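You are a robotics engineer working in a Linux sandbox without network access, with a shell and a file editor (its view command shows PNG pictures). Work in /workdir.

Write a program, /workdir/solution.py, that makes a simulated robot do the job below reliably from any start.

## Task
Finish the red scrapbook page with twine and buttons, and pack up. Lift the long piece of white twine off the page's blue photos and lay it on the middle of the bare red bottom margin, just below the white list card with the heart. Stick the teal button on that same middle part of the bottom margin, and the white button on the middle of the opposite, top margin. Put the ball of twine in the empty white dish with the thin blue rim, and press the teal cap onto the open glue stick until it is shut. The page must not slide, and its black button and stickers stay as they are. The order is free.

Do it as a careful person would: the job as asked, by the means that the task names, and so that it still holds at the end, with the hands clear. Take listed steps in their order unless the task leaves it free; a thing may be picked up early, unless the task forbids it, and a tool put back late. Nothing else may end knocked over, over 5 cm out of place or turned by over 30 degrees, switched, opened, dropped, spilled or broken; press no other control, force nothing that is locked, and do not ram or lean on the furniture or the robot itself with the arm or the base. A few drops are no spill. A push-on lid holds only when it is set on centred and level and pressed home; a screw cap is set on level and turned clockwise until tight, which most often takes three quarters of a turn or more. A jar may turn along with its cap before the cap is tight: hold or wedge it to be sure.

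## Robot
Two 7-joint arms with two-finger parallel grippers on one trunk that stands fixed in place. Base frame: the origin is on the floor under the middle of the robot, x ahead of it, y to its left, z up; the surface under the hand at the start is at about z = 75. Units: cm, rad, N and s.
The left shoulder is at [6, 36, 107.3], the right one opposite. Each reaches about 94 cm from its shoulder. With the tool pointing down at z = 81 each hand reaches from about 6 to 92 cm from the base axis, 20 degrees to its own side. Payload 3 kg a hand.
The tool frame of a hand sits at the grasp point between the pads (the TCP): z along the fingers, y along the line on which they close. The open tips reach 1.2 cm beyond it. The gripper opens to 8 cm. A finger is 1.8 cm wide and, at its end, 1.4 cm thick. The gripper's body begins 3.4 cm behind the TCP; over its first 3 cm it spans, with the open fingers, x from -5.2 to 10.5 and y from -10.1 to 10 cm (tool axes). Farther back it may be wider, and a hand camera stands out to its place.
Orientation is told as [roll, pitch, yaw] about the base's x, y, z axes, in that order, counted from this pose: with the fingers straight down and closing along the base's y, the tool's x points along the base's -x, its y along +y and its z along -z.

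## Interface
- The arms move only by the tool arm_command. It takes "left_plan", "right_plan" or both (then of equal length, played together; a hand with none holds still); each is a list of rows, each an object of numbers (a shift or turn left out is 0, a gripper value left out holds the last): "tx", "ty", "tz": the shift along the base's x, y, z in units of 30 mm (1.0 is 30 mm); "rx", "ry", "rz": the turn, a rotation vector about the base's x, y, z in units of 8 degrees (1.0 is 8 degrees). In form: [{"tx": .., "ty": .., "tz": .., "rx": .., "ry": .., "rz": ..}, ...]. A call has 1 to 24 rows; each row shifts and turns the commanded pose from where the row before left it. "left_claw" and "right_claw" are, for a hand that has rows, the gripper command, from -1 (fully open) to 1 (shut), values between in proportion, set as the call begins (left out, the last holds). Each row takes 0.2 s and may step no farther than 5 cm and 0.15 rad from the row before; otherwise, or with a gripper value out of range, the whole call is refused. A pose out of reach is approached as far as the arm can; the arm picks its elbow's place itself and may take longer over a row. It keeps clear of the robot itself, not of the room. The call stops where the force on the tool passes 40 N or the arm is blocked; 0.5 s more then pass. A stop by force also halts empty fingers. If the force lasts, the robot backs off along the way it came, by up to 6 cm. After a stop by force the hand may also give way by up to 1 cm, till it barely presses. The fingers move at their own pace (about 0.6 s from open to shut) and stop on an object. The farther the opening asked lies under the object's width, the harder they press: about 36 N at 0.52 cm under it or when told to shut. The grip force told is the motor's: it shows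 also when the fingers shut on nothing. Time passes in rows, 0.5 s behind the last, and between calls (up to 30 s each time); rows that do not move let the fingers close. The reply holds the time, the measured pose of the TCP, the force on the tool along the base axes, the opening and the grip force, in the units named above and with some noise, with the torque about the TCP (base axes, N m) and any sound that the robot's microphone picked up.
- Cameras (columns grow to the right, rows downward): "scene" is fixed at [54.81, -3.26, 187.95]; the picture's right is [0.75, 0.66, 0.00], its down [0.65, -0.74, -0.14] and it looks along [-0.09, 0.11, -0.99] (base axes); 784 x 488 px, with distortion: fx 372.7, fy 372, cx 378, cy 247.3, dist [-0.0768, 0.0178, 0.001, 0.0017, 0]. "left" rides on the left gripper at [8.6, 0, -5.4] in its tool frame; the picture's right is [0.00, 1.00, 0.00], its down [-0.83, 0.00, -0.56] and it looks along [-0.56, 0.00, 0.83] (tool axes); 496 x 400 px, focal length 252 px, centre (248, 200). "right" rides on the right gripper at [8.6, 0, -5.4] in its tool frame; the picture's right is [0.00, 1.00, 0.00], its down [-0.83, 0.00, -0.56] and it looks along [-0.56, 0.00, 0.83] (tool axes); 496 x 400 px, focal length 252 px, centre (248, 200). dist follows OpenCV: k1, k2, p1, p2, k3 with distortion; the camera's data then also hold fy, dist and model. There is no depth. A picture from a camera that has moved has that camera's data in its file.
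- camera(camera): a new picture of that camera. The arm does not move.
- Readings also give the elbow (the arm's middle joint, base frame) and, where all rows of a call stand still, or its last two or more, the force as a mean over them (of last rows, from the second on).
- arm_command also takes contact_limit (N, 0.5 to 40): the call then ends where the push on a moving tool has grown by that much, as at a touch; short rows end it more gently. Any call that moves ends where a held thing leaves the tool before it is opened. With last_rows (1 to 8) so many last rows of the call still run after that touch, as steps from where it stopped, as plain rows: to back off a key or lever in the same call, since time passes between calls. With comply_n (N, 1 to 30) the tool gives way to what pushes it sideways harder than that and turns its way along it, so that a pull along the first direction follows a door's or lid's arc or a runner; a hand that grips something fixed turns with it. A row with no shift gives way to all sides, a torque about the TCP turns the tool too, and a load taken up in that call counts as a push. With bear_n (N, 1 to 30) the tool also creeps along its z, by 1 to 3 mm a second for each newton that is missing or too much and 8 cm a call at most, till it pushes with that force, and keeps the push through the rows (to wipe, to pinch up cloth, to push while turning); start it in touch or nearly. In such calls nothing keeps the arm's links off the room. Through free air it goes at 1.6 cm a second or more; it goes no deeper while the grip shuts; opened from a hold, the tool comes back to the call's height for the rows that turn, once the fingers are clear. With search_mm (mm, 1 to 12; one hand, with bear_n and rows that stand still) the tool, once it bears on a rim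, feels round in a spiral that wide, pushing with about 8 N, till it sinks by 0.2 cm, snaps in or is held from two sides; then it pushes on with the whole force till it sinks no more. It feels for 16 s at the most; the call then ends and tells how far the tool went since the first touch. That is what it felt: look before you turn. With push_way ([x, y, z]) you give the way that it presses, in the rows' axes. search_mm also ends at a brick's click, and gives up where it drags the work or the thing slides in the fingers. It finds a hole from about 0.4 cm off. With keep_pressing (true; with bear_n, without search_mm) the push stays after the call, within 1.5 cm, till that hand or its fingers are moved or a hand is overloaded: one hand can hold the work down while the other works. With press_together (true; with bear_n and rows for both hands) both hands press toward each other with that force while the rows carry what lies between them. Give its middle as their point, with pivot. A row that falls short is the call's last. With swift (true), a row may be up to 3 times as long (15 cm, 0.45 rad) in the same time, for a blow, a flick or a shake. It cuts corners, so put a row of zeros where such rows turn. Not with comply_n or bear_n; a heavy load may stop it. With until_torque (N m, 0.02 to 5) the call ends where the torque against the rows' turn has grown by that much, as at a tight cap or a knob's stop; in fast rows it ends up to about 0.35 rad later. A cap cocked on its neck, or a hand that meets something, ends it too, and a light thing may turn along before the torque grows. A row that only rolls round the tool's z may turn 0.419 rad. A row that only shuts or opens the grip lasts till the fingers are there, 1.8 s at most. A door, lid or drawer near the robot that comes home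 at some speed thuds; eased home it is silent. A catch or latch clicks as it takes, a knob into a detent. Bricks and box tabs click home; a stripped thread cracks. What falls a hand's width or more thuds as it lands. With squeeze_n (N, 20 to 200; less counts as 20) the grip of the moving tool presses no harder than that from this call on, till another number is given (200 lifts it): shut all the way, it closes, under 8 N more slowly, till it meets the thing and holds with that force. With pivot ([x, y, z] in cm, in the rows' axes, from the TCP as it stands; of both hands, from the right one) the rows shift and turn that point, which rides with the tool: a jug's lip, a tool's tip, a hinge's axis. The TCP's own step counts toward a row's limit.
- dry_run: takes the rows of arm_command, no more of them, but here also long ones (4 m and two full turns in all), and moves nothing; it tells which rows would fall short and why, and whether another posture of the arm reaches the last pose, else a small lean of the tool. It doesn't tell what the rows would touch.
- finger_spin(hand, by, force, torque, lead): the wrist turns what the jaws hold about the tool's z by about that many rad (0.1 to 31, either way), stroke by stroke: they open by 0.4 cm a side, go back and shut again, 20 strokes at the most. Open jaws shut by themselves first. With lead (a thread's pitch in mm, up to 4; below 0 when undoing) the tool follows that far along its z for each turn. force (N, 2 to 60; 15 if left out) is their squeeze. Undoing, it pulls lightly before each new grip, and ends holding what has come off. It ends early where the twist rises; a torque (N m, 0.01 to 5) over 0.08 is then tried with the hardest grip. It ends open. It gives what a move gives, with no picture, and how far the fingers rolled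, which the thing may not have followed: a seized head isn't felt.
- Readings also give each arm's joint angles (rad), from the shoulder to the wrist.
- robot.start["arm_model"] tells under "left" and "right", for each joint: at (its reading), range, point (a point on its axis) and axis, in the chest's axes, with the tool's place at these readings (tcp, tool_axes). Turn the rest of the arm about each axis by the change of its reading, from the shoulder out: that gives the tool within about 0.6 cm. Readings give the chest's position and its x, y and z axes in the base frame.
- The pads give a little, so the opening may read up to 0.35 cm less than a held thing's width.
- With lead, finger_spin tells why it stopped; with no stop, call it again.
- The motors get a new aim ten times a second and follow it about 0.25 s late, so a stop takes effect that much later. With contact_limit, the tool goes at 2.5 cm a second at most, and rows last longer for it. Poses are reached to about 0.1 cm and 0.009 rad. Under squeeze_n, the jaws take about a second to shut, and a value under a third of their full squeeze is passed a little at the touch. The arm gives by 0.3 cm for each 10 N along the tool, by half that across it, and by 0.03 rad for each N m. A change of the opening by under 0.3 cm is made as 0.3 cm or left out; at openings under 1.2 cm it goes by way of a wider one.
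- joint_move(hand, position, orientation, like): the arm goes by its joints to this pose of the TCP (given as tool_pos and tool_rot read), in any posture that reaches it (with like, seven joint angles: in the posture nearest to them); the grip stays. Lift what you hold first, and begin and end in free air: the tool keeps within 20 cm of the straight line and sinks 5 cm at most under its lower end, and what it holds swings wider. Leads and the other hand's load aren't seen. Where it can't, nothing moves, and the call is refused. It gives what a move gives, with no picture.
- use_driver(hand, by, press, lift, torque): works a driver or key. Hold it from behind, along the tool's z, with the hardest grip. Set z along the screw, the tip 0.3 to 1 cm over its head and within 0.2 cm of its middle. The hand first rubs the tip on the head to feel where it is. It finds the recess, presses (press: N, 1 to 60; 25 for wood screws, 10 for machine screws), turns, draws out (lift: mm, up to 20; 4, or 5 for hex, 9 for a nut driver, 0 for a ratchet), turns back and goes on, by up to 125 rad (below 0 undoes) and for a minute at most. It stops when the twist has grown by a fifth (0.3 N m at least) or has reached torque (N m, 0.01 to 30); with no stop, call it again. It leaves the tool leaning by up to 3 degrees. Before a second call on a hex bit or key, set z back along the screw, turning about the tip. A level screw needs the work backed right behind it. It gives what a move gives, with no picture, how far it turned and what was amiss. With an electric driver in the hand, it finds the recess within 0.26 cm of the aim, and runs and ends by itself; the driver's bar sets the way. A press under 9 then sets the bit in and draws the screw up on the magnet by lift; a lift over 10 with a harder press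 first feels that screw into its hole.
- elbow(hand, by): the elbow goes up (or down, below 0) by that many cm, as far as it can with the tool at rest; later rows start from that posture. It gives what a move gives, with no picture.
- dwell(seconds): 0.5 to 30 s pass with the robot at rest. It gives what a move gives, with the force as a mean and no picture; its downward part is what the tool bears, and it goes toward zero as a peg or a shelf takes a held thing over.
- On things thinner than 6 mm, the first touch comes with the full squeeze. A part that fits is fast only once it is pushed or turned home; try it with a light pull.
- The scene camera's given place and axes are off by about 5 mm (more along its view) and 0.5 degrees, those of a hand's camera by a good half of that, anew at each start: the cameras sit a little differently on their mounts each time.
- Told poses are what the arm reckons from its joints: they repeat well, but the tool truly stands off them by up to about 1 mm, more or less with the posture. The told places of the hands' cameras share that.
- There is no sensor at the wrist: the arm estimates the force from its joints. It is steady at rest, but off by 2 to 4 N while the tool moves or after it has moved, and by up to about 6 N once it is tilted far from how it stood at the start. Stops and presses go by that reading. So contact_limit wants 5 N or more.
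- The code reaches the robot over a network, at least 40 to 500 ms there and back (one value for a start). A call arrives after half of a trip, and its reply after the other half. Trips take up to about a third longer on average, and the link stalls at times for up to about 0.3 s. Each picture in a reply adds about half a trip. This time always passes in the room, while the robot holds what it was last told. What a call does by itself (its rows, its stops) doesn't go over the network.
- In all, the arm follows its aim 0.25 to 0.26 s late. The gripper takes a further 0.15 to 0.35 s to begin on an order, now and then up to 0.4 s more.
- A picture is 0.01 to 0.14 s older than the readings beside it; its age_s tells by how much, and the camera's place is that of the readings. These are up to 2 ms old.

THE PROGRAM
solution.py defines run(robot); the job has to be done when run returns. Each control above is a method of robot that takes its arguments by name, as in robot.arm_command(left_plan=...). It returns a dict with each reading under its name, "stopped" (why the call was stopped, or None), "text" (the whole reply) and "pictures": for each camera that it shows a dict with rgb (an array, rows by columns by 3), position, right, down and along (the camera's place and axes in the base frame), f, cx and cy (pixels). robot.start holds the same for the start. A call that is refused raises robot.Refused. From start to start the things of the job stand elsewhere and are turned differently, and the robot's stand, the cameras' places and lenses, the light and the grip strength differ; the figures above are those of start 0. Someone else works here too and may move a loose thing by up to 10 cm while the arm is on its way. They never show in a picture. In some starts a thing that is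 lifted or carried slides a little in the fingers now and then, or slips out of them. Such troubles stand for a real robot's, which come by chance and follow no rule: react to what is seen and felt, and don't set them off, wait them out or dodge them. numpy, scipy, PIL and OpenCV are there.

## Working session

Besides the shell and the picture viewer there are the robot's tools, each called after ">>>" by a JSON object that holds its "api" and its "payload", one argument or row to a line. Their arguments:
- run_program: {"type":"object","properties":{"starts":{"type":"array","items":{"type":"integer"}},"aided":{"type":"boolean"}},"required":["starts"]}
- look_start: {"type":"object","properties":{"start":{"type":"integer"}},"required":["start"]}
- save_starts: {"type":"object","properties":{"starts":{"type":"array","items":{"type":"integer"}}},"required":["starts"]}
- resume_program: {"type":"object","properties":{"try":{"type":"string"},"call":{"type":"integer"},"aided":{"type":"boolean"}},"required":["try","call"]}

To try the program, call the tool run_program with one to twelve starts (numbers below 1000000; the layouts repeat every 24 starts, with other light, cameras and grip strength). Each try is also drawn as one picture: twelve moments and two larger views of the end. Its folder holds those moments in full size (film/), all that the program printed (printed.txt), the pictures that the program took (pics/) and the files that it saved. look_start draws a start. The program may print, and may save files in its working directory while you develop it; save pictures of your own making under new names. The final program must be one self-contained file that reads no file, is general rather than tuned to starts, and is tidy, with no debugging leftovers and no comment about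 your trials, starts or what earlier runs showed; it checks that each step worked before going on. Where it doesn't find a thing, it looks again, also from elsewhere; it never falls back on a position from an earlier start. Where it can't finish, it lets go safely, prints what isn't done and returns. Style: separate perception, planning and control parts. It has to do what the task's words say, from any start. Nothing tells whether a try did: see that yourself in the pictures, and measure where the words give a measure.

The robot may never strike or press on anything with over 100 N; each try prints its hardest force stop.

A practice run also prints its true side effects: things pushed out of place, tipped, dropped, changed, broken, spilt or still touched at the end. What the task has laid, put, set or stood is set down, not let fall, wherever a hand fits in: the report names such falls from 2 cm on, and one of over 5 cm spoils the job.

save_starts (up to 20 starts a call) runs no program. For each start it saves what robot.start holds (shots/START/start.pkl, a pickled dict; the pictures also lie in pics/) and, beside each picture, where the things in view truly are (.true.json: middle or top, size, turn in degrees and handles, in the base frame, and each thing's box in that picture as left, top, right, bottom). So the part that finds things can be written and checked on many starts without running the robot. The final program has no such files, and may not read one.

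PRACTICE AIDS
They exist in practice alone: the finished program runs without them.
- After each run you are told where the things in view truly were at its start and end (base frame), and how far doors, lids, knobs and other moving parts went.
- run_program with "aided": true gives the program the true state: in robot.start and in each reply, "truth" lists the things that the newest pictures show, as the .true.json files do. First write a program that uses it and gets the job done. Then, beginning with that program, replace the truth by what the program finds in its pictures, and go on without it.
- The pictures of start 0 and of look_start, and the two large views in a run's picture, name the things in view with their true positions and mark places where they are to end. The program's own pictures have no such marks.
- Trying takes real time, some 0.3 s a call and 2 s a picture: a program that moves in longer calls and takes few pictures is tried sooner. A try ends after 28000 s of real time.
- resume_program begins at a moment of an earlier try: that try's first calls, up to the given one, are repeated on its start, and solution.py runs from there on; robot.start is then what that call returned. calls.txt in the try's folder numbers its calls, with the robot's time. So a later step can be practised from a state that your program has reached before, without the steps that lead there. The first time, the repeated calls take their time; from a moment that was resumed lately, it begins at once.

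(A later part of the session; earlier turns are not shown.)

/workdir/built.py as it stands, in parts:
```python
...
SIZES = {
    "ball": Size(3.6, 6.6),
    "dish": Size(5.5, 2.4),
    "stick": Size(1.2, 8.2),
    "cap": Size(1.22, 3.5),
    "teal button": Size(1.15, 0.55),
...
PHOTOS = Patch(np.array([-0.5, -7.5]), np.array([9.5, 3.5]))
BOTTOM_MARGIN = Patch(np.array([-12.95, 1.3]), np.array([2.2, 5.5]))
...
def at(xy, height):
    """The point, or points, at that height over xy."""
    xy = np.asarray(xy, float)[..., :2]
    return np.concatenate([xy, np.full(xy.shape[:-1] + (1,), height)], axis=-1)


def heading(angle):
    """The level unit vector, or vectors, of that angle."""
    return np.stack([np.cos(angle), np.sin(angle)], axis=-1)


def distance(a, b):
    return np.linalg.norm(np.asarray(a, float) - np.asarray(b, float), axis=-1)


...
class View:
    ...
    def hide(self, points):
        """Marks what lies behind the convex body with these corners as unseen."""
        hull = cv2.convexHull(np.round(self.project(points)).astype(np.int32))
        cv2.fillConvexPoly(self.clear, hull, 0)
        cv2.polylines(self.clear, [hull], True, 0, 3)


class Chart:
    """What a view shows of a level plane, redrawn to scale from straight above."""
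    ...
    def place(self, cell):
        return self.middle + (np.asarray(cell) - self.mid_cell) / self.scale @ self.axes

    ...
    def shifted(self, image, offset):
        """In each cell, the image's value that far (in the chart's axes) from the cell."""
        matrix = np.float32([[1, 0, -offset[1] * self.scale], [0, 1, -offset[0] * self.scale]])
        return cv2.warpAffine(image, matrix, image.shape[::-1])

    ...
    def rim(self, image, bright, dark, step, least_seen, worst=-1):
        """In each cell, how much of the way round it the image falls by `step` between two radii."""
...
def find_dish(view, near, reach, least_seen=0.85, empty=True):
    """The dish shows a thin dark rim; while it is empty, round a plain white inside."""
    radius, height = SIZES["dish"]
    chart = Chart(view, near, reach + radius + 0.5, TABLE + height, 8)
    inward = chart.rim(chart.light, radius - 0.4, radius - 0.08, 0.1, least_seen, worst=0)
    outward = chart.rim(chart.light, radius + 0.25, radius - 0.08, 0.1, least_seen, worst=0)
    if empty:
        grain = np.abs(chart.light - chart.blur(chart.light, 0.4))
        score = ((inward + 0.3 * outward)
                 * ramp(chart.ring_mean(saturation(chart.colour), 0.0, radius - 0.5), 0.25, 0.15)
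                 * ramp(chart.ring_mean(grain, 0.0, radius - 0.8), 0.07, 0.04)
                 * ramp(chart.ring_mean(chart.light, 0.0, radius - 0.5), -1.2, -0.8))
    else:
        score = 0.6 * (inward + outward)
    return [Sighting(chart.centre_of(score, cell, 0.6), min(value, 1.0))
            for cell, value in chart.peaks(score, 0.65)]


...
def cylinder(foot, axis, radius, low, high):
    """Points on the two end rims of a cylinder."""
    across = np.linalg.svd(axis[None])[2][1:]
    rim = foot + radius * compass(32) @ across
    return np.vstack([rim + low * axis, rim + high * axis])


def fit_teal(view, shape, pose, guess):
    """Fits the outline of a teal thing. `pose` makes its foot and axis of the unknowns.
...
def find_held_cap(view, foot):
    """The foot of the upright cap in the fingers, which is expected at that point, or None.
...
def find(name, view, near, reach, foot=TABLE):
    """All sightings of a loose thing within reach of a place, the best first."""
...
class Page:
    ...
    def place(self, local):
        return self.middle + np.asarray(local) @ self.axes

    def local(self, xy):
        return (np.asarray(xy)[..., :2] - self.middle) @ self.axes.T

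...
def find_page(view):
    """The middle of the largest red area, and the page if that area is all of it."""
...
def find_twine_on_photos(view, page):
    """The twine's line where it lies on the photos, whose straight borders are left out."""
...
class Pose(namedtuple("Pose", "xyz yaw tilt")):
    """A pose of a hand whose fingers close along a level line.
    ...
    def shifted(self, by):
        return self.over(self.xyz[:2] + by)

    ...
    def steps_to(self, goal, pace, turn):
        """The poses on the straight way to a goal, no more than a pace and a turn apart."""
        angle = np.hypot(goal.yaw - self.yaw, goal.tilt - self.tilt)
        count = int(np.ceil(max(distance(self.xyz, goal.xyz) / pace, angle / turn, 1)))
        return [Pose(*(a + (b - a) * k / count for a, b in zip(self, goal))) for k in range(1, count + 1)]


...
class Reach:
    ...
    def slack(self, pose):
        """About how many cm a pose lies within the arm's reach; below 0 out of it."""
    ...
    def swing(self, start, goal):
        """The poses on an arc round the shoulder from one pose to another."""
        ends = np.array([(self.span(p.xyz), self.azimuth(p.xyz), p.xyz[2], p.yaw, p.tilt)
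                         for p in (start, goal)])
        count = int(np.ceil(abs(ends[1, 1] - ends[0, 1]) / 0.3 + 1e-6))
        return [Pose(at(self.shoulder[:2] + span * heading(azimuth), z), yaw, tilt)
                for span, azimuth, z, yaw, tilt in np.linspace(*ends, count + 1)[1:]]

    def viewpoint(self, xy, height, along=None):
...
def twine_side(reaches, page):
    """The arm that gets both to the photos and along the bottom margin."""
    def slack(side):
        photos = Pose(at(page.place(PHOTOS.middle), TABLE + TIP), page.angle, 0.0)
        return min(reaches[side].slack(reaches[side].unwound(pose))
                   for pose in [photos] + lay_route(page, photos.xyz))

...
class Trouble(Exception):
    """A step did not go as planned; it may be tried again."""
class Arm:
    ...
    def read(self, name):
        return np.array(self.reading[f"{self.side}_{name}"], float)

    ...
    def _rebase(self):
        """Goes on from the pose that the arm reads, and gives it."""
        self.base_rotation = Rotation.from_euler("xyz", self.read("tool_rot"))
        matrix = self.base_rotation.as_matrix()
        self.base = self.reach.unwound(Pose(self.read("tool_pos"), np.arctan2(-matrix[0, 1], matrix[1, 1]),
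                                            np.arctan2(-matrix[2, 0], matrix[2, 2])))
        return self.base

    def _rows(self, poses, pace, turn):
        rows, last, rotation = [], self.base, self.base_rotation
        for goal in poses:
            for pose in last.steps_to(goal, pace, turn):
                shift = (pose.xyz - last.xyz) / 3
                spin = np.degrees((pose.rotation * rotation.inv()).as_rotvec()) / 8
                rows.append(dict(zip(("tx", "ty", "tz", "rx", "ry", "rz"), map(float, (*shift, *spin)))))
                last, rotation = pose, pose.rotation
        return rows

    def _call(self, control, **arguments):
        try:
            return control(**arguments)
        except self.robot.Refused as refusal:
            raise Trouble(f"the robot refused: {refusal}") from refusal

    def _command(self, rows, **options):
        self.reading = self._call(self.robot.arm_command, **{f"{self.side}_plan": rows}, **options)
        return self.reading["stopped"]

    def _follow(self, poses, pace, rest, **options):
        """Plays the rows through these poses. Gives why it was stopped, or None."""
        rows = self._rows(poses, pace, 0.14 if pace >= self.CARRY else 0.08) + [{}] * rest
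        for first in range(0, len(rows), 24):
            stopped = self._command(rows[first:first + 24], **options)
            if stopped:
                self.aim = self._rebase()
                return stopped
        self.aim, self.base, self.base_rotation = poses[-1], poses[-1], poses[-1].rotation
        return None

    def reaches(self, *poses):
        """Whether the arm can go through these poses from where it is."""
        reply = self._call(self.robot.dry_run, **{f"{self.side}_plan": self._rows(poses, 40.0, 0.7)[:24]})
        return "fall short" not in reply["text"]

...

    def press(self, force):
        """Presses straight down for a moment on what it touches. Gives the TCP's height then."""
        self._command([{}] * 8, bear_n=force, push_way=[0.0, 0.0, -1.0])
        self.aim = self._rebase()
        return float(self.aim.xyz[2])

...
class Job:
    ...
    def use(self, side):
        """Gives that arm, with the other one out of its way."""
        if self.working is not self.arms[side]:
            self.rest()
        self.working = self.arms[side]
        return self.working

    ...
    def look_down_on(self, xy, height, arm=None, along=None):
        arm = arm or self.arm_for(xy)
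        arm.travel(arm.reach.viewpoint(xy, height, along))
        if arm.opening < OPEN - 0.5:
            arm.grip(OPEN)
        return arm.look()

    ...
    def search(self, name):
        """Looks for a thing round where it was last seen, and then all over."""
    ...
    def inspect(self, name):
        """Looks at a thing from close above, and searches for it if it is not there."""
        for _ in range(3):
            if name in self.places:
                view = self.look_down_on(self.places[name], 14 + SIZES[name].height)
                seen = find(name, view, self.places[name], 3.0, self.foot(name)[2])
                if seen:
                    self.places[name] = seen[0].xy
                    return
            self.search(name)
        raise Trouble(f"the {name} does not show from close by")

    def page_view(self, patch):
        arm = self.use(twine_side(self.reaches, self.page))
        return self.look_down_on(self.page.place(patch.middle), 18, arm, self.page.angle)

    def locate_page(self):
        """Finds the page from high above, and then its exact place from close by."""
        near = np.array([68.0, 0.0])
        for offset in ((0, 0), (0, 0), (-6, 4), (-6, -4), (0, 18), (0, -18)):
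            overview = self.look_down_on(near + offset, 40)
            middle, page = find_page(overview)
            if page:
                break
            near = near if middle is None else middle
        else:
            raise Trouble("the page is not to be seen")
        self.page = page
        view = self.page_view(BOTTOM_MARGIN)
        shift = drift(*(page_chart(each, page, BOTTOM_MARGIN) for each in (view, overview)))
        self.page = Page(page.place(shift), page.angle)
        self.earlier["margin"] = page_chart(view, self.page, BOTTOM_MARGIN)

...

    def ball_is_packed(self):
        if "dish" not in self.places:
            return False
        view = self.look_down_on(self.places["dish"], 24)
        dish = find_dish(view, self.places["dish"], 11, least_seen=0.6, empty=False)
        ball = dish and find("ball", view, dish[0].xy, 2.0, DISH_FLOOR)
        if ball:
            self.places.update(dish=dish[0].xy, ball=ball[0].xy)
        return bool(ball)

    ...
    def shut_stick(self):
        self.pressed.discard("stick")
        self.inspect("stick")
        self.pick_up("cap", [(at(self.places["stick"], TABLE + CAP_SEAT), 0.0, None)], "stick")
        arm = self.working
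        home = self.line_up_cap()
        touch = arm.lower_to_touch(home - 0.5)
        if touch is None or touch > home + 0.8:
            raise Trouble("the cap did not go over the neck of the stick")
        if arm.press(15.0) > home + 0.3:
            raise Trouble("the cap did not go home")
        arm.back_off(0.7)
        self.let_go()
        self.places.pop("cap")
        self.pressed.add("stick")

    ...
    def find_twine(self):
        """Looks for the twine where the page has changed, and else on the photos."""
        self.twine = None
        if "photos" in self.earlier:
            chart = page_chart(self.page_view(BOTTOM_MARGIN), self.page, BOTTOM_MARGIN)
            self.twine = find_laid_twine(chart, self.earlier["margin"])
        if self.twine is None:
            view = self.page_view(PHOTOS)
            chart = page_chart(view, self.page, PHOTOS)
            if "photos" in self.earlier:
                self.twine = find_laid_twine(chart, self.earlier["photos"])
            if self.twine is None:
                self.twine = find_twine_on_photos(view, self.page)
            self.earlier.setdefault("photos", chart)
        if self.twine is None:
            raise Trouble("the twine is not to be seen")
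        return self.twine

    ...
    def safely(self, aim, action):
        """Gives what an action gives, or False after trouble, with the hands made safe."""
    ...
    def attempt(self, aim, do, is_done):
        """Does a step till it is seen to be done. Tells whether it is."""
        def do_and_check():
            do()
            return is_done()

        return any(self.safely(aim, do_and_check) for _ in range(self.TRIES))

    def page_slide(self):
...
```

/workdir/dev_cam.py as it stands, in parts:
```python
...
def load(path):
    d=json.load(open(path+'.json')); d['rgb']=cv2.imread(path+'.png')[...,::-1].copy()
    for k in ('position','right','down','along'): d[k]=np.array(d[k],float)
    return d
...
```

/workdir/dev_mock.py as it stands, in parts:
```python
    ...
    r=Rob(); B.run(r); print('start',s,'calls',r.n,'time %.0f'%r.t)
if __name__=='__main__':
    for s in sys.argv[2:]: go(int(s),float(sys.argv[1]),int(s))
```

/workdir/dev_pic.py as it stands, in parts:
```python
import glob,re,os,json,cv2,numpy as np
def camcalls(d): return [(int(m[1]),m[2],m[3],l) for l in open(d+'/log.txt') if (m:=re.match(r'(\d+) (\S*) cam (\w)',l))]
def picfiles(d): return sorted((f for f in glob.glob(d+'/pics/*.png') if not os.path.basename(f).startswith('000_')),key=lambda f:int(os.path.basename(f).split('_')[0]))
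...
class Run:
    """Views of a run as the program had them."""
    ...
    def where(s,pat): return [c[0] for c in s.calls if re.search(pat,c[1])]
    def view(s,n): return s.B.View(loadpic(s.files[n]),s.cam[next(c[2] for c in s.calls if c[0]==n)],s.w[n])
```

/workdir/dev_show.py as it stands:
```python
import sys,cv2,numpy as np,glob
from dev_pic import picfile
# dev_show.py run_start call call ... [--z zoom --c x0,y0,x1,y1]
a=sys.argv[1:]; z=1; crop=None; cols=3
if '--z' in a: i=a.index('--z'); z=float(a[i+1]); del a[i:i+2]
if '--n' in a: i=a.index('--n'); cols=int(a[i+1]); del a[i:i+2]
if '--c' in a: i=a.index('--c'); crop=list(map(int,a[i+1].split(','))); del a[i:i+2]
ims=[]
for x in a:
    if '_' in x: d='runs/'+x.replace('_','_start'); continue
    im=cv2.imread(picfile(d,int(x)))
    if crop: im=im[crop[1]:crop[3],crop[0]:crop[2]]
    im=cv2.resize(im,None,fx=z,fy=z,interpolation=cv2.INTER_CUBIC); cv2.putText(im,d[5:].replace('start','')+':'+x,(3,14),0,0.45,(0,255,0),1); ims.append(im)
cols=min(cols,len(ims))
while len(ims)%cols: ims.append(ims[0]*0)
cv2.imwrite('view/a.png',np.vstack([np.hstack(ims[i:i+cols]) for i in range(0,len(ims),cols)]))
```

```bash
cd /workdir && python dev_show.py 020_75 43 47 35 --n 3; python - <<'E'
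from dev_pic import *
import built as B, numpy as np
r=Run('020_75')
for n in r.where('ball_is_packed'):
    v=r.view(n); near=np.array([26.8,16.8]); radius,height=B.SIZES['dish']
    chart=B.Chart(v,near,8,77.4,8)
    i=chart.rim(chart.light,radius-.4,radius-.08,.1,.6,worst=0); o=chart.rim(chart.light,radius+.25,radius-.08,.1,.6,worst=0)
    c=tuple(chart.mid_cell); sc=0.6*(i+o); k=np.unravel_index(sc.argmax(),sc.shape); print(n,chart.place(k),i[k],o[k],B.find('ball',v,near,2,75.8))
E
```

```text
43 [26.925 16.675] 0.39907652 0.72111136 [Sighting(xy=array([26.99480008, 16.65825916]), score=1.0)]
```

View /workdir/view/a.png

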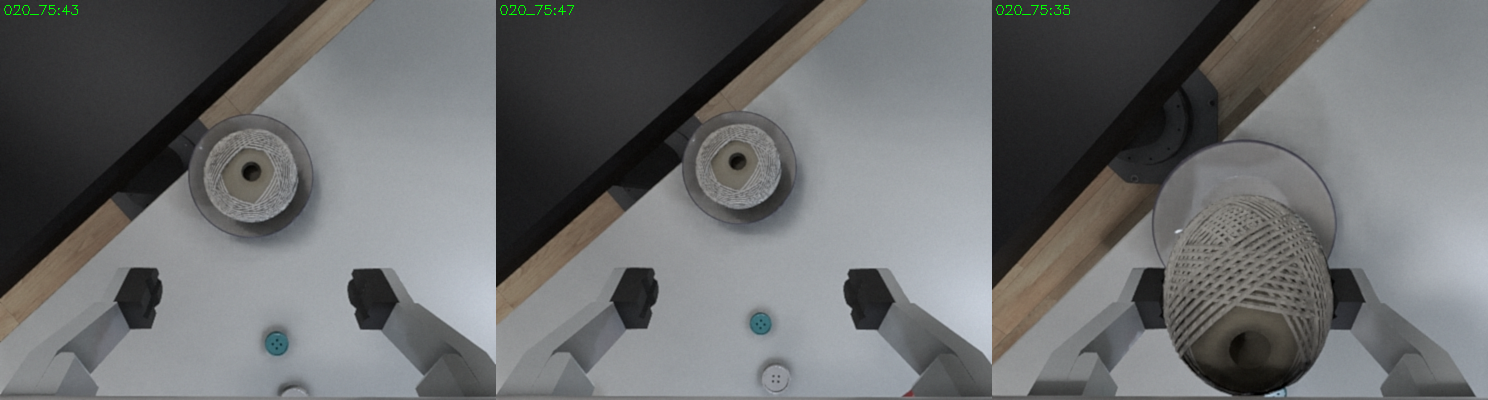

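```bash
cd /workdir && cat > dev_charts.py <<'E'
import sys,pickle,cv2,numpy as np,built as B
# dev_charts.py run_start:i,j,k ...   (indices of margin charts)
def charts(d): return [c for c in pickle.load(open('runs/'+d.replace('_','_start')+'/charts.pkl','rb'))]
def draw(c,label,z=0.8):
    _,mid,axes,mc,img,line,call=c; im=img[...,::-1].copy()
    cell=lambda xy:((np.asarray(xy)-mid)@axes.T*20+mc)
    h=B.BOTTOM_MARGIN.half*20; cv2.rectangle(im,tuple(np.int32(mc-h)[::-1]),tuple(np.int32(mc+h)[::-1]),(0,255,255),1)
    if line is not None:
        for p in cell(line)[::3]: cv2.circle(im,tuple(np.int32(p[::-1])),1,(0,255,0),-1)
    im=cv2.resize(im[::-1,::-1],None,fx=z,fy=z,interpolation=cv2.INTER_AREA); cv2.putText(im,label+' c%d'%call,(3,14),0,0.45,(0,255,0),1); return im
if __name__=='__main__':
    ims=[]; cols=4
    for a in sys.argv[1:]:
        d,ix=a.split(':')
        try: cs=[c for c in charts(d) if c[0]=='chart' and c[4].shape[:2]==(361,521)]
        except FileNotFoundError: print(d,'none'); continue
        print(d,len(cs),open('runs/'+d.replace('_','_start')+'/log.txt').readline().strip())
        for i in (range(len(cs)) if ix=='all' else map(int,ix.split(','))): ims.append(draw(cs[i],a.split(':')[0]+':%d'%i))
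    cols=min(cols,len(ims))
    while len(ims)%cols: ims.append(ims[0]*0)
    cv2.imwrite('view/a.png',np.vstack([np.hstack(ims[i:i+cols]) for i in range(0,len(ims),cols)]))
E
python dev_charts.py 020_73:0,-1 020_80:0,-1 020_83:0,-1 020_84:0,-1 020_89:0,-1 020_92:0,-1 020_93:0,-1; for s in 75 77 82 85 90; do head -1 runs/020_start$s/log.txt; done
```

```text
020_73 49 variant (0.9, 0)
020_80 9 variant (0.6, 3.141592653589793)
020_83 28 variant (-0.6, 3.141592653589793)
020_84 24 variant (-0.3, 3.141592653589793)
020_89 52 variant (0.9, 3.141592653589793)
020_92 9 variant (-0.9, 3.141592653589793)
020_93 13 variant (0.6, 0)
variant (0.3, 3.141592653589793)
variant (0.3, 0)
variant (-0.9, 0)
variant (-0.6, 0)
variant (-0.3, 0)
```

View /workdir/view/a.png

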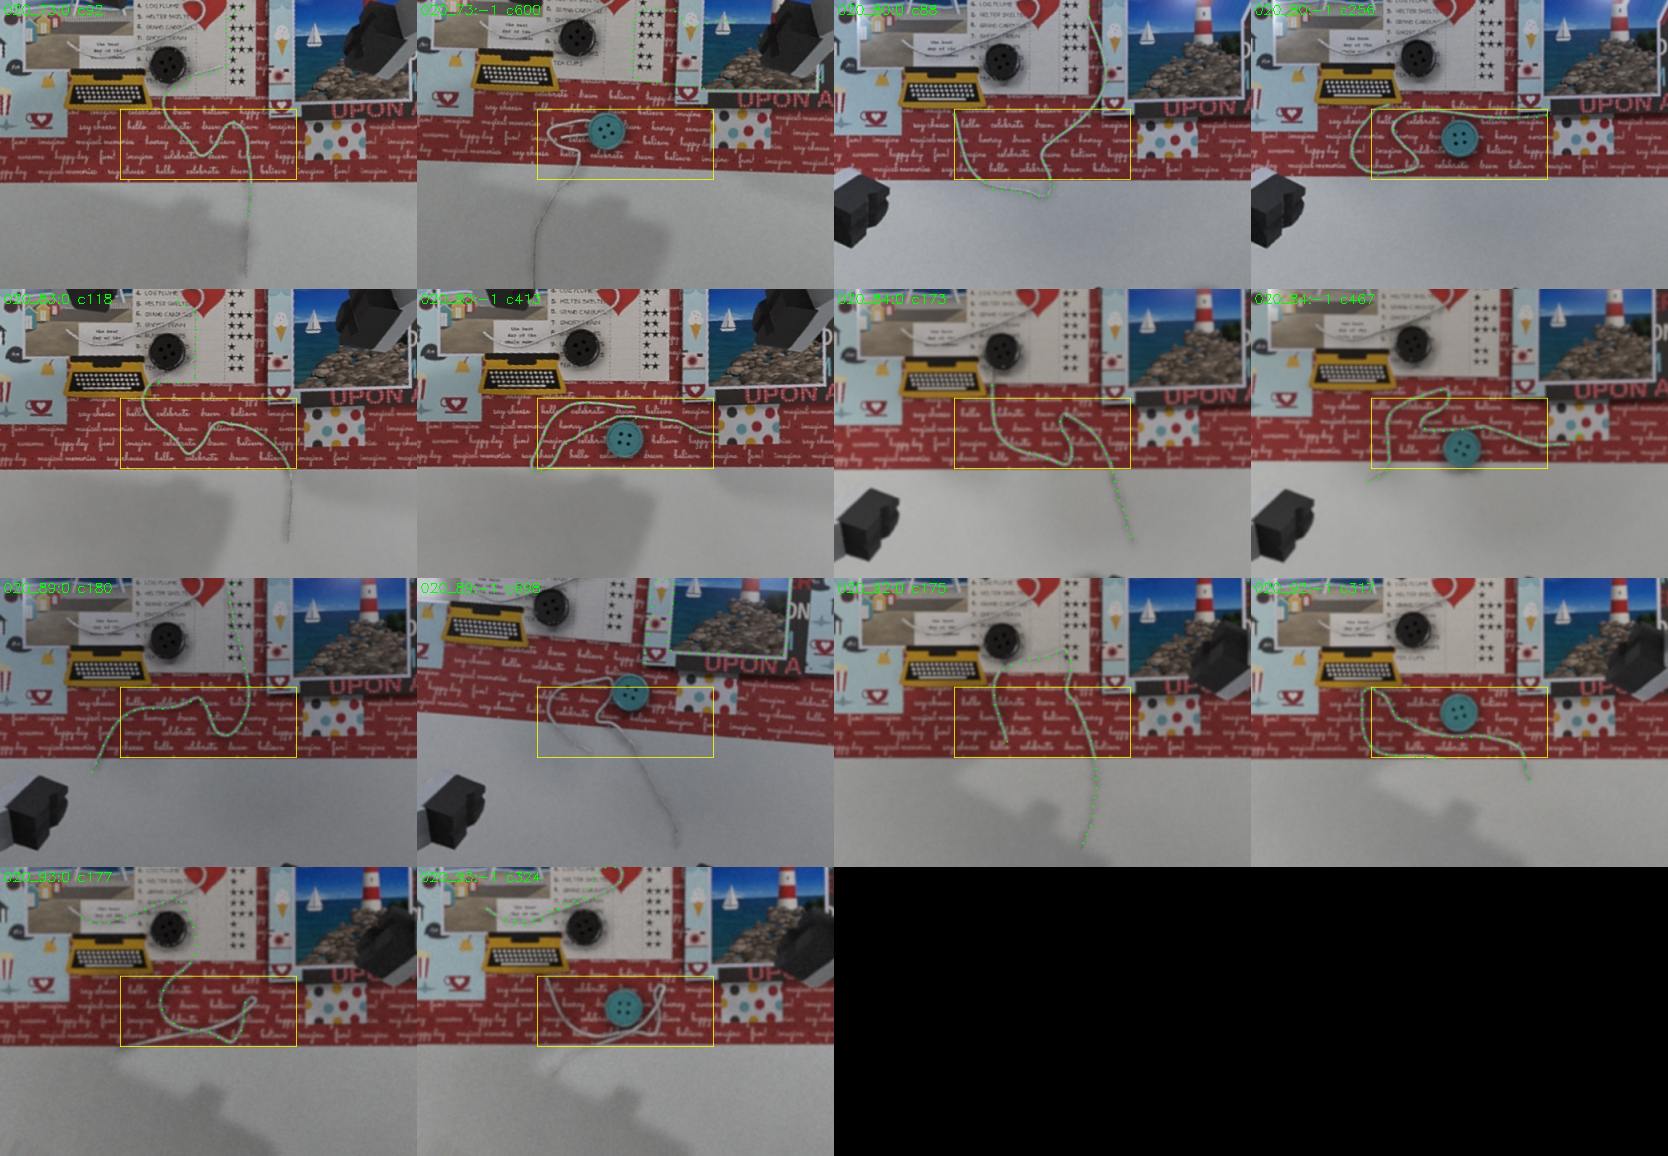

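```bash
cd /workdir && python - <<'E'
import re
for s in (73,80,83,84,89,92,93):
    print('==',s); last=None; out=[]; nud=None
    L=open(f'runs/020_start{s}/log.txt').read().split('\n')
    for i,l in enumerate(L):
        if l.startswith('   plan_nudge') and 'None' not in l: nud=re.findall(r'-?\d+\.\d*',l); touch=w=None; bo=0
        if nud and 'pinch/lower_to_touch' in l and 'STOP' in l: touch=re.search(r'p\[(.*?)\]',l)[1].split()[2]; call=l.split()[0]
        if nud and 'pinch/back_off' in l: bo=1
        if nud and 'pinch/grip' in l: w=re.search(r' w(\S+)',l)[1]; F=re.search(r'F\[(.*?)\]',l)[1].split()[2]
        if l.startswith('   drift') and nud:
            d=[float(x) for x in re.findall(r'-?\d+\.\d*',l)]
            ch=None if last is None else max(abs(d[0]-last[0]),abs(d[1]-last[1]))
            if ch is None or ch>0.045 or s==80: print(call,'at',nud[:2],'move',nud[2:],'touch',touch,'bo',bo,'w',w,'F',F,'drift',d)
            nud=None; last=d
E
```

```text
== 73
96 at ['1.18', '2.23'] move ['-3.', '3.', '0.5'] touch 76.4 bo 0 w 0.0 F 3.4 drift [0.01, -0.12]
142 at ['0.98', '7.54'] move ['0.6', '-2.2', '-0.5'] touch 76.28 bo 0 w 0.0 F 1. drift [0.17, 0.03]
153 at ['2.31', '5.25'] move ['-1.', '-3.', '0.5'] touch 76.43 bo 0 w 0.0 F 2.9 drift [0.37, 0.07]
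169 at ['-1.65', '0.71'] move ['2.6', '-3.', '-0.5'] touch 76.27 bo 1 w 0.0 F 1.2 drift [0.42, -0.33]
263 at ['3.25', '-2.42'] move ['-2.6', '3.', '-0.25'] touch 76.43 bo 0 w 0.0 F -0.5 drift [0.64, -0.22]
366 at ['-1.46', '9.81'] move ['1.', '-1.8', '0.25'] touch 76.27 bo 1 w 0.0 F 0.2 drift [0.79, 0.34]
378 at ['-1.49', '7.8'] move ['0.6', '-1.4', '-0.25'] touch 76.26 bo 1 w 0.0 F 1.5 drift [0.74, 0.35]
402 at ['-1.83', '-2.16'] move ['0.2', '-1.4', '0.0'] touch 76.26 bo 1 w 0.0 F 0.7 drift [0.63, 0.38]
414 at ['-1.94', '-3.37'] move ['0.2', '-1.4', '0.0'] touch 76.27 bo 1 w 0.0 F 0.6 drift [0.68, 0.43]
506 at ['-1.97', '-4.56'] move ['0.2', '-1.4', '0.0'] touch 76.27 bo 1 w 0.0 F -1.9 drift [0.67, 0.43]
546 at ['-2.08', '-5.77'] move ['0.2', '-1.4', '-0.25'] touch 76.27 bo 1 w 0.0 F 0.4 drift [0.58, 0.46]
558 at ['-1.92', '-5.78'] move ['0.2', '-1.4', '0.0'] touch 76.28 bo 1 w 0.0 F 1.2 drift [0.53, 0.48]
570 at ['-1.87', '4.21'] move ['0.2', '-1.4', '0.0'] touch 76.41 bo 1 w 0.0 F -0.1 drift [1.07, 0.44]
== 80
92 at ['1.65', '-2.54'] move ['-3.', '-1.8', '-0.5'] touch 76.34 bo 0 w 0.0 F 3.5 drift [0.03, -0.04]
103 at ['-1.99', '-0.73'] move ['3.', '2.6', '0.5'] touch 76.31 bo 1 w 0.0 F 2.5 drift [0.05, -0.02]
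115 at ['-2.07', '-0.52'] move ['3.', '2.6', '0.5'] touch 76.22 bo 1 w 0.0 F 0.8 drift [0.07, 0.02]
128 at ['-0.1', '7.64'] move ['1.4', '-1.8', '-0.5'] touch 76.24 bo 0 w 0.0 F 2.6 drift [0.09, -0.03]
141 at ['1.33', '6.16'] move ['-0.2', '-1.4', '-0.25'] touch 76.37 bo 0 w 0.0 F 1.2 drift [0.09, -0.03]
153 at ['0.17', '2.36'] move ['-0.2', '0.6', '0.5'] touch 76.25 bo 0 w 0.0 F 1.8 drift [0.11, -0.02]
== 83
123 at ['2.69', '3.91'] move ['-3.', '1.4', '-0.5'] touch 76.42 bo 0 w 0.0 F 0.6 drift [0.08, -0.02]
262 at ['-0.64', '-0.73'] move ['2.6', '1.', '-0.5'] touch 76.26 bo 1 w 0.0 F -1. drift [0.08, -0.01]
404 at ['1.76', '5.66'] move ['-0.6', '-1.4', '-0.5'] touch 76.43 bo 0 w 0.0 F -0.1 drift [0.21, 0.08]
== 84
178 at ['-2.22', '-4.35'] move ['3.', '3.', '0.5'] touch 76.24 bo 1 w 0.0 F 0.9 drift [-0.01, 0.06]
214 at ['-1.34', '-4.05'] move ['-0.2', '3.', '0.25'] touch 76.27 bo 1 w 0.0 F 0.9 drift [0.02, 0.12]
239 at ['-1.62', '6.79'] move ['1.4', '-1.4', '-0.5'] touch 76.24 bo 1 w 0.0 F 1.5 drift [-0.02, 0.18]
256 at ['-2.39', '-7.52'] move ['3.', '3.', '0.25'] touch 76.25 bo 1 w 0.0 F 0.4 drift [0.32, 0.26]
350 at ['-0.7', '5.64'] move ['-0.2', '-2.2', '0.0'] touch 76.26 bo 0 w 0.0 F 2. drift [0.38, 0.35]
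== 89
184 at ['0.7', '-2.34'] move ['-3.', '0.2', '-0.5'] touch 76.27 bo 0 w 0.0 F 0.2 drift [-0.03, -0.02]
195 at ['-0.55', '-3.25'] move ['-1.4', '-1.', '-0.5'] touch 76.24 bo 0 w 0.0 F 0. drift [0.11, 0.18]
219 at ['-0.72', '1.88'] move ['1.', '-3.', '0.5'] touch 76.26 bo 0 w 0.0 F -2. drift [0.13, 0.18]
230 at ['-2.58', '-3.91'] move ['-0.2', '2.2', '0.0'] touch 76.26 bo 1 w 0.0 F -0.9 drift [0.03, 0.13]
270 at ['2.9', '0.55'] move ['-1.4', '0.2', '-0.25'] touch 76.37 bo 0 w 0.0 F 0.7 drift [0.11, 0.13]
334 at ['-4.08', '-5.28'] move ['3.', '0.6', '-0.25'] touch 76.25 bo 1 w 0.0 F 0.6 drift [0.13, 0.21]
346 at ['-1.38', '-3.68'] move ['0.2', '2.6', '-0.5'] touch 76.27 bo 1 w 0.0 F -1.4 drift [0.22, 0.25]
382 at ['-0.17', '1.79'] move ['-0.6', '-3.', '0.5'] touch 76.38 bo 0 w 0.0 F 2.5 drift [0.27, 0.31]
421 at ['-0.66', '-1.3'] move ['0.2', '-3.', '0.5'] touch 76.28 bo 0 w 0.0 F 0.1 drift [0.21, 0.37]
517 at ['-2.05', '-5.62'] move ['0.6', '3.', '0.25'] touch 76.27 bo 1 w 0.0 F -1. drift [1.07, 1.52]
540 at ['-0.35', '10.24'] move ['1.', '-1.8', '-0.5'] touch 76.27 bo 1 w 0.0 F -0.4 drift [1.52, 1.52]
570 at ['-1.22', '12.34'] move ['2.2', '-3.', '-0.5'] touch 76.23 bo 1 w 0.0 F 0. drift [1.17, -0.12]
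601 at ['-0.74', '6.91'] move ['-0.6', '-1.8', '0.0'] touch 76.25 bo 1 w 0.0 F 0. drift [1.22, 0.03]
613 at ['-0.1', '10.22'] move ['1.8', '-2.2', '0.25'] touch 76.23 bo 0 w 0.0 F -0.6 drift [1.07, 0.06]
640 at ['-0.86', '6.89'] move ['-0.6', '-1.8', '0.0'] touch 76.25 bo 1 w 0.0 F 0.3 drift [1.07, 0.13]
688 at ['-0.87', '2.19'] move ['-0.2', '-1.8', '0.25'] touch 76.39 bo 1 w 0.0 F -0.4 drift [0.52, -1.52]
== 92
179 at ['-3.67', '-3.35'] move ['2.2', '-3.', '-0.5'] touch 76.25 bo 1 w 0.0 F 2. drift [0.01, -0.11]
228 at ['-3.73', '-1.69'] move ['2.6', '0.2', '0.5'] touch 76.27 bo 1 w 0.0 F 0.5 drift [-0.07, -0.04]
== 93
182 at ['1.49', '2.74'] move ['-1.4', '-0.2', '-0.25'] touch 76.46 bo 0 w 0.0 F 0.7 drift [0.02, -0.1]
195 at ['1.37', '2.99'] move ['-2.6', '2.2', '0.5'] touch 76.44 bo 0 w 0.0 F 0.9 drift [0.07, -0.09]
302 at ['-3.03', '3.7'] move ['1.4', '-0.2', '-0.25'] touch 76.29 bo 1 w 0.0 F 0.7 drift [0.13, -0.03]
```

```bash
cd /workdir && python - <<'E'
from dev_pic import *
import built as B, numpy as np, cv2, re
ims=[]
for s in (73,75,77,80,82,83,84,85,89,90,92,93):
    r=Run(f'020_{s}'); n0=r.where('locate_page/look_down_on')[-1]
    for n0 in r.where('locate_page/look_down_on'):
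        m,page=B.find_page(r.view(n0))
        if page: break
    n=r.where('find_twine/page_view')[0]; v=r.view(n)
    c=B.Chart(v,page.place(B.PHOTOS.middle),(12,7),75.5,16,page.axes); line=B.find_twine_on_photos(v,page)
    im=np.uint8(np.clip(c.colour*150,0,255))[...,::-1].copy()
    for p in c.cell(line)[::4]: cv2.circle(im,tuple(np.int32(p[::-1])),1,(0,255,0),-1)
    loc=page.local(line); 
    if loc[0,0]<loc[-1,0]: loc=loc[::-1]
    print(s,len(line),loc[0].round(1),loc[-1].round(1),loc.mean(0).round(1))
    im=np.ascontiguousarray(im[::-1,::-1]); cv2.putText(im,str(s),(3,14),0,0.5,(0,255,0),1); ims.append(im)
cv2.imwrite('view/a.png',np.vstack([np.hstack(ims[:6]),np.hstack(ims[6:])]))
E
```

```text
73 111 [ 7.  -6.3] [-2.7 -2.2] [-1.6 -6. ]
75 112 [ 7.5 -6.5] [-1.8 -2.2] [-1.  -6.2]
77 111 [ 7.2 -6.5] [-2.3 -2.3] [-1.3 -6.1]
80 111 [ 7.1 -6.7] [-2.4 -2.5] [-1.4 -6.3]
82 111 [ 7.2 -6.5] [-2.3 -2.3] [-1.3 -6.1]
83 111 [ 7.  -6.3] [-2.6 -2.2] [-1.5 -6. ]
84 111 [ 7.2 -6.6] [-2.4 -2.4] [-1.4 -6.2]
85 111 [ 7.3 -6.4] [-2.1 -2.2] [-1.1 -6.1]
89 111 [ 7.2 -6.6] [-2.2 -2.3] [-1.3 -6.1]
90 111 [ 7.3 -6.6] [-2.3 -2.4] [-1.3 -6.3]
92 112 [ 7.3 -6.7] [-2.3 -2.5] [-1.3 -6.4]
93 112 [ 7.4 -6.7] [-2.2 -2.5] [-1.2 -6.3]
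```

View /workdir/view/a.png

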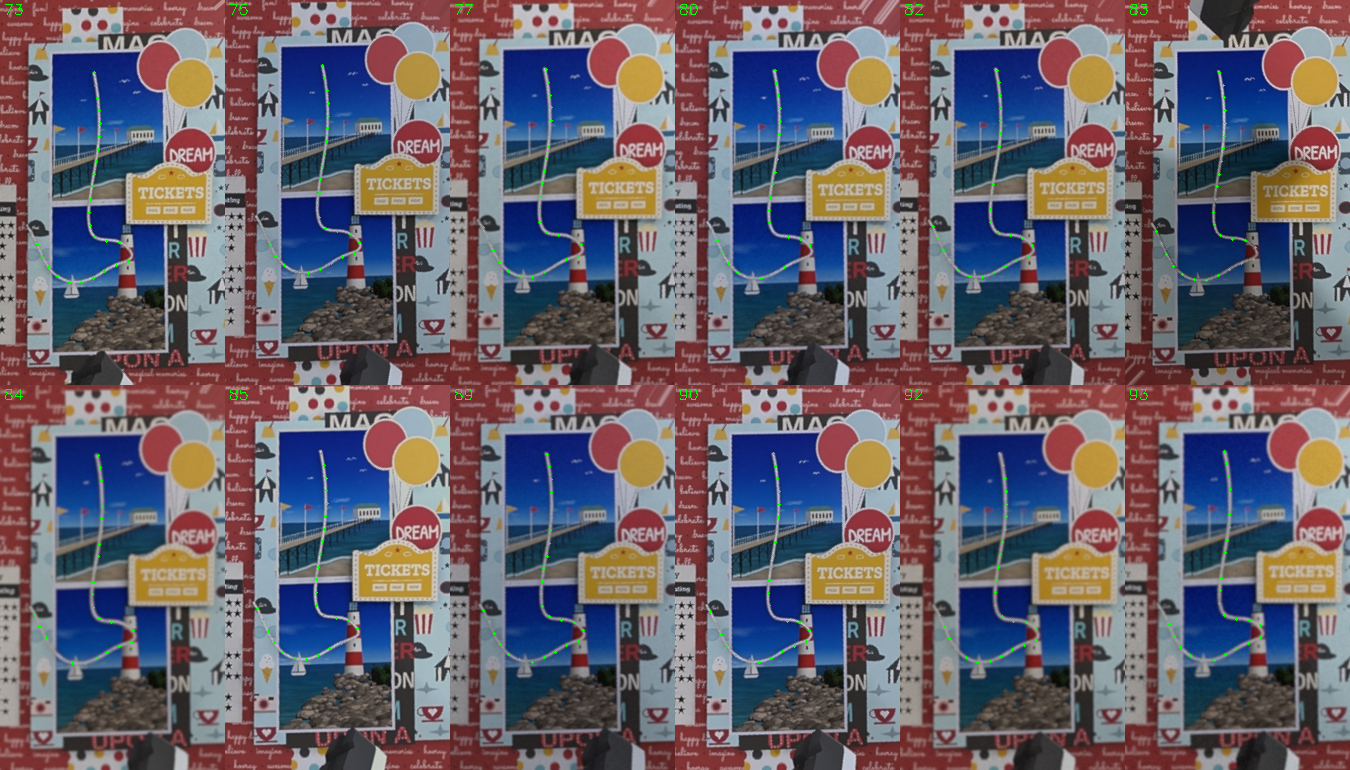

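```bash
cd /workdir
python - <<'E'
import re
def sub(f,a,b):
    s=open(f).read(); assert s.count(a)==1,(f,a,s.count(a)); open(f,'w').write(s.replace(a,b))
P,C,J,S='src/3_plan.py','src/4_control.py','src/5_job.py','src/1_see.py'
sub(P,'''        count = int(np.ceil(abs(ends[1, 1] - ends[0, 1]) / 0.3 + 1e-6))
        return [Pose(at(self.shoulder[:2] + span * heading(azimuth), z), yaw, tilt)
                for span, azimuth, z, yaw, tilt in np.linspace(*ends, count + 1)[1:]]
''','''        count = int(np.ceil(np.abs((ends[1] - ends[0])[[1, 3]] / (0.3, 0.42)).max() + 1e-6))
        return [self.within(Pose(at(self.shoulder[:2] + span * heading(azimuth), z), yaw, tilt))
                for span, azimuth, z, yaw, tilt in np.linspace(*ends, count + 1)[1:-1]] + [goal]

    def within(self, pose):
        """The pose, moved toward or away from the shoulder as far as it takes to be in reach."""
        outward = heading(self.azimuth(pose.xyz))
        return max((pose.shifted(by * outward) for by in sorted(range(-16, 17), key=abs)),
                   key=lambda option: min(self.slack(option), 0.7))
''')
sub(C,'''    def _rows(self, poses, pace, turn):
        rows, last, rotation = [], self.base, self.base_rotation
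        for goal in poses:
            for pose in last.steps_to(goal, pace, turn):
                shift = (pose.xyz - last.xyz) / 3
                spin = np.degrees((pose.rotation * rotation.inv()).as_rotvec()) / 8
                rows.append(dict(zip(("tx", "ty", "tz", "rx", "ry", "rz"), map(float, (*shift, *spin)))))
                last, rotation = pose, pose.rotation
        return rows
''','''    def _steps(self, poses, pace, turn):
        return [step for a, b in zip((self.base, *poses), poses) for step in a.steps_to(b, pace, turn)]

    def _rows(self, steps):
        rows, xyz, rotation = [], self.base.xyz, self.base_rotation
        for pose in steps:
            shift = (pose.xyz - xyz) / 3
            spin = np.degrees((pose.rotation * rotation.inv()).as_rotvec()) / 8
            rows.append(dict(zip(("tx", "ty", "tz", "rx", "ry", "rz"), map(float, (*shift, *spin)))))
            xyz, rotation = pose.xyz, pose.rotation
        return rows
''')
sub(C,'''        rows = self._rows(poses, pace, 0.14 if pace >= self.CARRY else 0.08) + [{}] * rest
        for first in range(0, len(rows), 24):
            stopped = self._command(rows[first:first + 24], **options)
            if stopped:
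                self.aim = self._rebase()
                return stopped
        self.aim, self.base, self.base_rotation = poses[-1], poses[-1], poses[-1].rotation
        return None
''','''        steps = self._steps(poses, pace, 0.14 if pace >= self.CARRY else 0.08) + [poses[-1]] * rest
        for first in range(0, len(steps), 24):
            part = steps[first:first + 24]
            stopped = self._command(self._rows(part), **options)
            if stopped or distance(self.read("tool_pos"), part[-1].xyz) > 1.5:
                self.aim = self._rebase()
                return stopped or "it fell short"
            self.aim, self.base, self.base_rotation = part[-1], part[-1], part[-1].rotation
        return None
''')
sub(C,'''        reply = self._call(self.robot.dry_run, **{f"{self.side}_plan": self._rows(poses, 40.0, 0.7)[:24]})
        return "fall short" not in reply["text"]''','''        rows = self._rows(self._steps(poses, 40.0, 0.7)[:24])
        return "fall short" not in self._call(self.robot.dry_run, **{f"{self.side}_plan": rows})["text"]''')
sub(C,'''    def press(self, force):
        """Presses straight down for a moment on what it touches. Gives the TCP's height then."""
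        self._command([{}] * 8, bear_n=force, push_way=[0.0, 0.0, -1.0])''','''    def press(self, force, **options):
        """Presses straight down for a moment on what it touches. Gives the TCP's height then."""
        self._command([{}] * 8, bear_n=force, push_way=[0.0, 0.0, -1.0], **options)''')
# job
sub(J,'''                view = self.look_down_on(self.places[name], 14 + SIZES[name].height)
''','''                aside = (3, 6) if name == "stick" else (0, 0)       # its glue hides its neck from above
                view = self.look_down_on(self.places[name] + aside, 14 + SIZES[name].height)
''')
sub(J,'''        if touch is None or touch > home + 0.8:
            raise Trouble("the cap did not go over the neck of the stick")
''','''        if touch is not None and home + 0.8 < touch < home + 1.6:      # its rim stands on the neck
            touch = arm.press(15.0, search_mm=2.0)
        if touch is None or touch > home + 0.8:
            raise Trouble("the cap did not go over the neck of the stick")
''')
sub(J,'''        def do_and_check():
            do()
            return is_done()

        return any(self.safely(aim, do_and_check) for _ in range(self.TRIES))
''','''        for _ in range(self.TRIES):
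            self.safely(aim, do)
            if self.safely(aim, is_done):
                return True
        return False
''')
sub(J,'''        self.page = page
        view = self.page_view(BOTTOM_MARGIN)
''','''        view = self.page_view(page, BOTTOM_MARGIN)
''')
sub(J,'''    def page_view(self, patch):
        arm = self.use(twine_side(self.reaches, self.page))
        return self.look_down_on(self.page.place(patch.middle), 18, arm, self.page.angle)
''','''    def page_view(self, page, patch):
        arm = self.use(twine_side(self.reaches, page))
        return self.look_down_on(page.place(patch.middle), 18, arm, page.angle)
''')
s=open(J).read().replace('self.page_view(BOTTOM_MARGIN)','self.page_view(self.page, BOTTOM_MARGIN)').replace('self.page_view(PHOTOS)','self.page_view(self.page, PHOTOS)'); open(J,'w').write(s)
sub(S,"score = 0.6 * (inward + outward)","score = 0.8 * (inward + outward)")
E
./dev_build.sh; python - <<'E'
from dev_pic import *
import built as B, numpy as np
np.set_printoptions(precision=3,suppress=True)
# stick bias against the held cap, by height of the line-up and tilt
rows=[]
for s in (73,75,77,80,82,83,85,89,90):
    R=Run(f'020_{s}')
    for n in R.where('line_up'):
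        v=R.view(n); f=B.find_held_cap(v,v.tcp-3*B.UP)
        if f is None or abs(f[2]-v.tcp[2]+3)>0.16: continue
        v.hide(B.cylinder(f,B.UP,1.27,0,3.5)); T=R.truth[n]; out=v.tcp[:2]-v.origin[:2]; out/=np.linalg.norm(out); tilt=np.arccos(-v.tool[2,2])
        row=[s,tilt,f[2]-83.2,(f-T['cap'])[:2]@out,f[2]-T['cap'][2]+1.75]
        for dz in (0,-0.1):
            sh=[(r,a+dz,b+dz,t) for r,a,b,t in B.STICK_SHAPE]
            xy,sc=B.fit_teal(v,sh,lambda xy:(B.at(xy,75),B.UP),T['stick'][:2]); row+=[(xy-T['stick'][:2])@out,sc]
        rows.append(row)
rows=np.array(rows)
for s in np.unique(rows[:,0]):
    for hi in (0,1):
        m=(rows[:,0]==s)&((rows[:,2]>0.9)==hi)
        if m.any(): print(m.sum(),rows[m].mean(0))
E
```

```text
1 [73.     0.293  0.686  0.066  0.036 -0.015  0.916  0.028  0.927]
1 [73.     0.302  1.229  0.066  0.079 -0.03   0.894  0.011  0.906]
4 [75.       nan  0.607 -0.16   0.007 -0.229  0.874 -0.154  0.889]
1 [75.     0.011  1.094 -0.101 -0.056 -0.208  0.863 -0.14   0.878]
2 [77.     0.301  0.611 -0.002  0.011 -0.082  0.924 -0.04   0.93 ]
1 [77.     0.297  1.233 -0.029 -0.017 -0.11   0.86  -0.069  0.871]
1 [80.     0.301  0.585 -0.055 -0.065 -0.143  0.89  -0.103  0.899]
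1 [80.     0.302  1.093 -0.097 -0.057 -0.167  0.829 -0.129  0.841]
3 [82.     0.448  0.626 -0.036  0.043 -0.008  0.853  0.019  0.86 ]
4 [82.     0.452  1.221  0.005 -0.004 -0.045  0.856 -0.018  0.867]
1 [83.     0.299  0.599 -0.045 -0.051 -0.148  0.933 -0.106  0.943]
1 [83.     0.299  1.289 -0.07   0.039 -0.147  0.903 -0.106  0.914]
8 [85.     0.3    0.635  0.029 -0.015 -0.057  0.917 -0.018  0.926]
3 [85.     0.3    1.214 -0.004 -0.002 -0.078  0.886 -0.038  0.897]
1 [89.     0.449  1.097  0.037 -0.053 -0.088  0.768 -0.06   0.777]
5 [90.     0.45   0.63   0.061 -0.02  -0.006  0.942  0.024  0.948]
3 [90.     0.454  1.187  0.044 -0.03  -0.035  0.899 -0.006  0.912]<stdin>:11: RuntimeWarning: invalid value encountered in arccos
```

```bash
cd /workdir && cat > /tmp/st.py <<'E'
import sys; sys.path.insert(0,'/workdir')
from dev_pic import *
import built as B, numpy as np
from multiprocessing import Pool
np.set_printoptions(precision=3,suppress=True)
data=[]
for s in (73,75,77,80,82,83,85,89,90):
    R=Run(f'020_{s}')
    for n in R.where('line_up')[:2]:
        v=R.view(n); f=B.find_held_cap(v,v.tcp-3*B.UP)
        if f is None or abs(f[2]-v.tcp[2]+3)>0.16: continue
        v.hide(B.cylinder(f,B.UP,1.27,0,3.5)); T=R.truth[n]; out=v.tcp[:2]-v.origin[:2]; out/=np.linalg.norm(out)
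        data.append((v,T['stick'][:2],out,(f-T['cap'])[:2]@out))
def ev(p):
    cr,cl,ch,nr,nt,gr,gt=p; sh=[(cr,cl,ch,True),(nr,ch,nt,True),(gr,nt,gt,False)]; r=[]
    for v,t,out,ce in data:
        xy,sc=B.fit_teal(v,sh,lambda xy:(B.at(xy,75),B.UP),t); r.append(((xy-t)@out-ce,sc))
    r=np.array(r); return p,r[:,0].mean(),r[:,0].std(),r[:,1].mean()
p0=np.array([1.18,6.05,6.25,.92,7.5,.8,8.2])
P=[p0]+[p0+sg*d for d in np.diag([.03,.12,.12,.03,.15,.03,.15]) for sg in (-1,1)]+[p0-(0,.1,.1,0,.2,0,0),p0-(0,.2,.2,0,.2,0,0),p0-(0,.2,.2,0,.2,0,.2),p0-(0,.15,.05,0,.2,0,.1)]
for p,m,sd,sc in Pool(8).map(ev,P): print(p,'%.3f %.3f %.4f'%(m,sd,sc))
E
python /tmp/st.py; nproc
```

```text
[1.18 6.05 6.25 0.92 7.5  0.8  8.2 ] -0.092 0.028 0.8876
[1.15 6.05 6.25 0.92 7.5  0.8  8.2 ] -0.117 0.027 0.9223
[1.21 6.05 6.25 0.92 7.5  0.8  8.2 ] -0.064 0.032 0.8507
[1.18 5.93 6.25 0.92 7.5  0.8  8.2 ] -0.060 0.029 0.8687
[1.18 6.17 6.25 0.92 7.5  0.8  8.2 ] -0.121 0.031 0.9030
[1.18 6.05 6.13 0.92 7.5  0.8  8.2 ] -0.091 0.028 0.8935
[1.18 6.05 6.37 0.92 7.5  0.8  8.2 ] -0.092 0.028 0.8812
[1.18 6.05 6.25 0.89 7.5  0.8  8.2 ] -0.092 0.028 0.8889
[1.18 6.05 6.25 0.95 7.5  0.8  8.2 ] -0.092 0.028 0.8860
[1.18 6.05 6.25 0.92 7.35 0.8  8.2 ] -0.068 0.026 0.9051
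[1.18 6.05 6.25 0.92 7.65 0.8  8.2 ] -0.109 0.037 0.8586
[1.18 6.05 6.25 0.92 7.5  0.77 8.2 ] -0.101 0.030 0.8703
[1.18 6.05 6.25 0.92 7.5  0.83 8.2 ] -0.080 0.027 0.9049
[1.18 6.05 6.25 0.92 7.5  0.8  8.05] -0.092 0.028 0.8876
[1.18 6.05 6.25 0.92 7.5  0.8  8.35] -0.092 0.028 0.8876
[1.18 5.95 6.15 0.92 7.3  0.8  8.2 ] -0.036 0.027 0.9112
[1.18 5.85 6.05 0.92 7.3  0.8  8.2 ] -0.011 0.029 0.9075
[1.18 5.85 6.05 0.92 7.3  0.8  8.  ] -0.011 0.029 0.9075
[1.18 5.9  6.2  0.92 7.3  0.8  8.1 ] -0.024 0.028 0.9057
2
```

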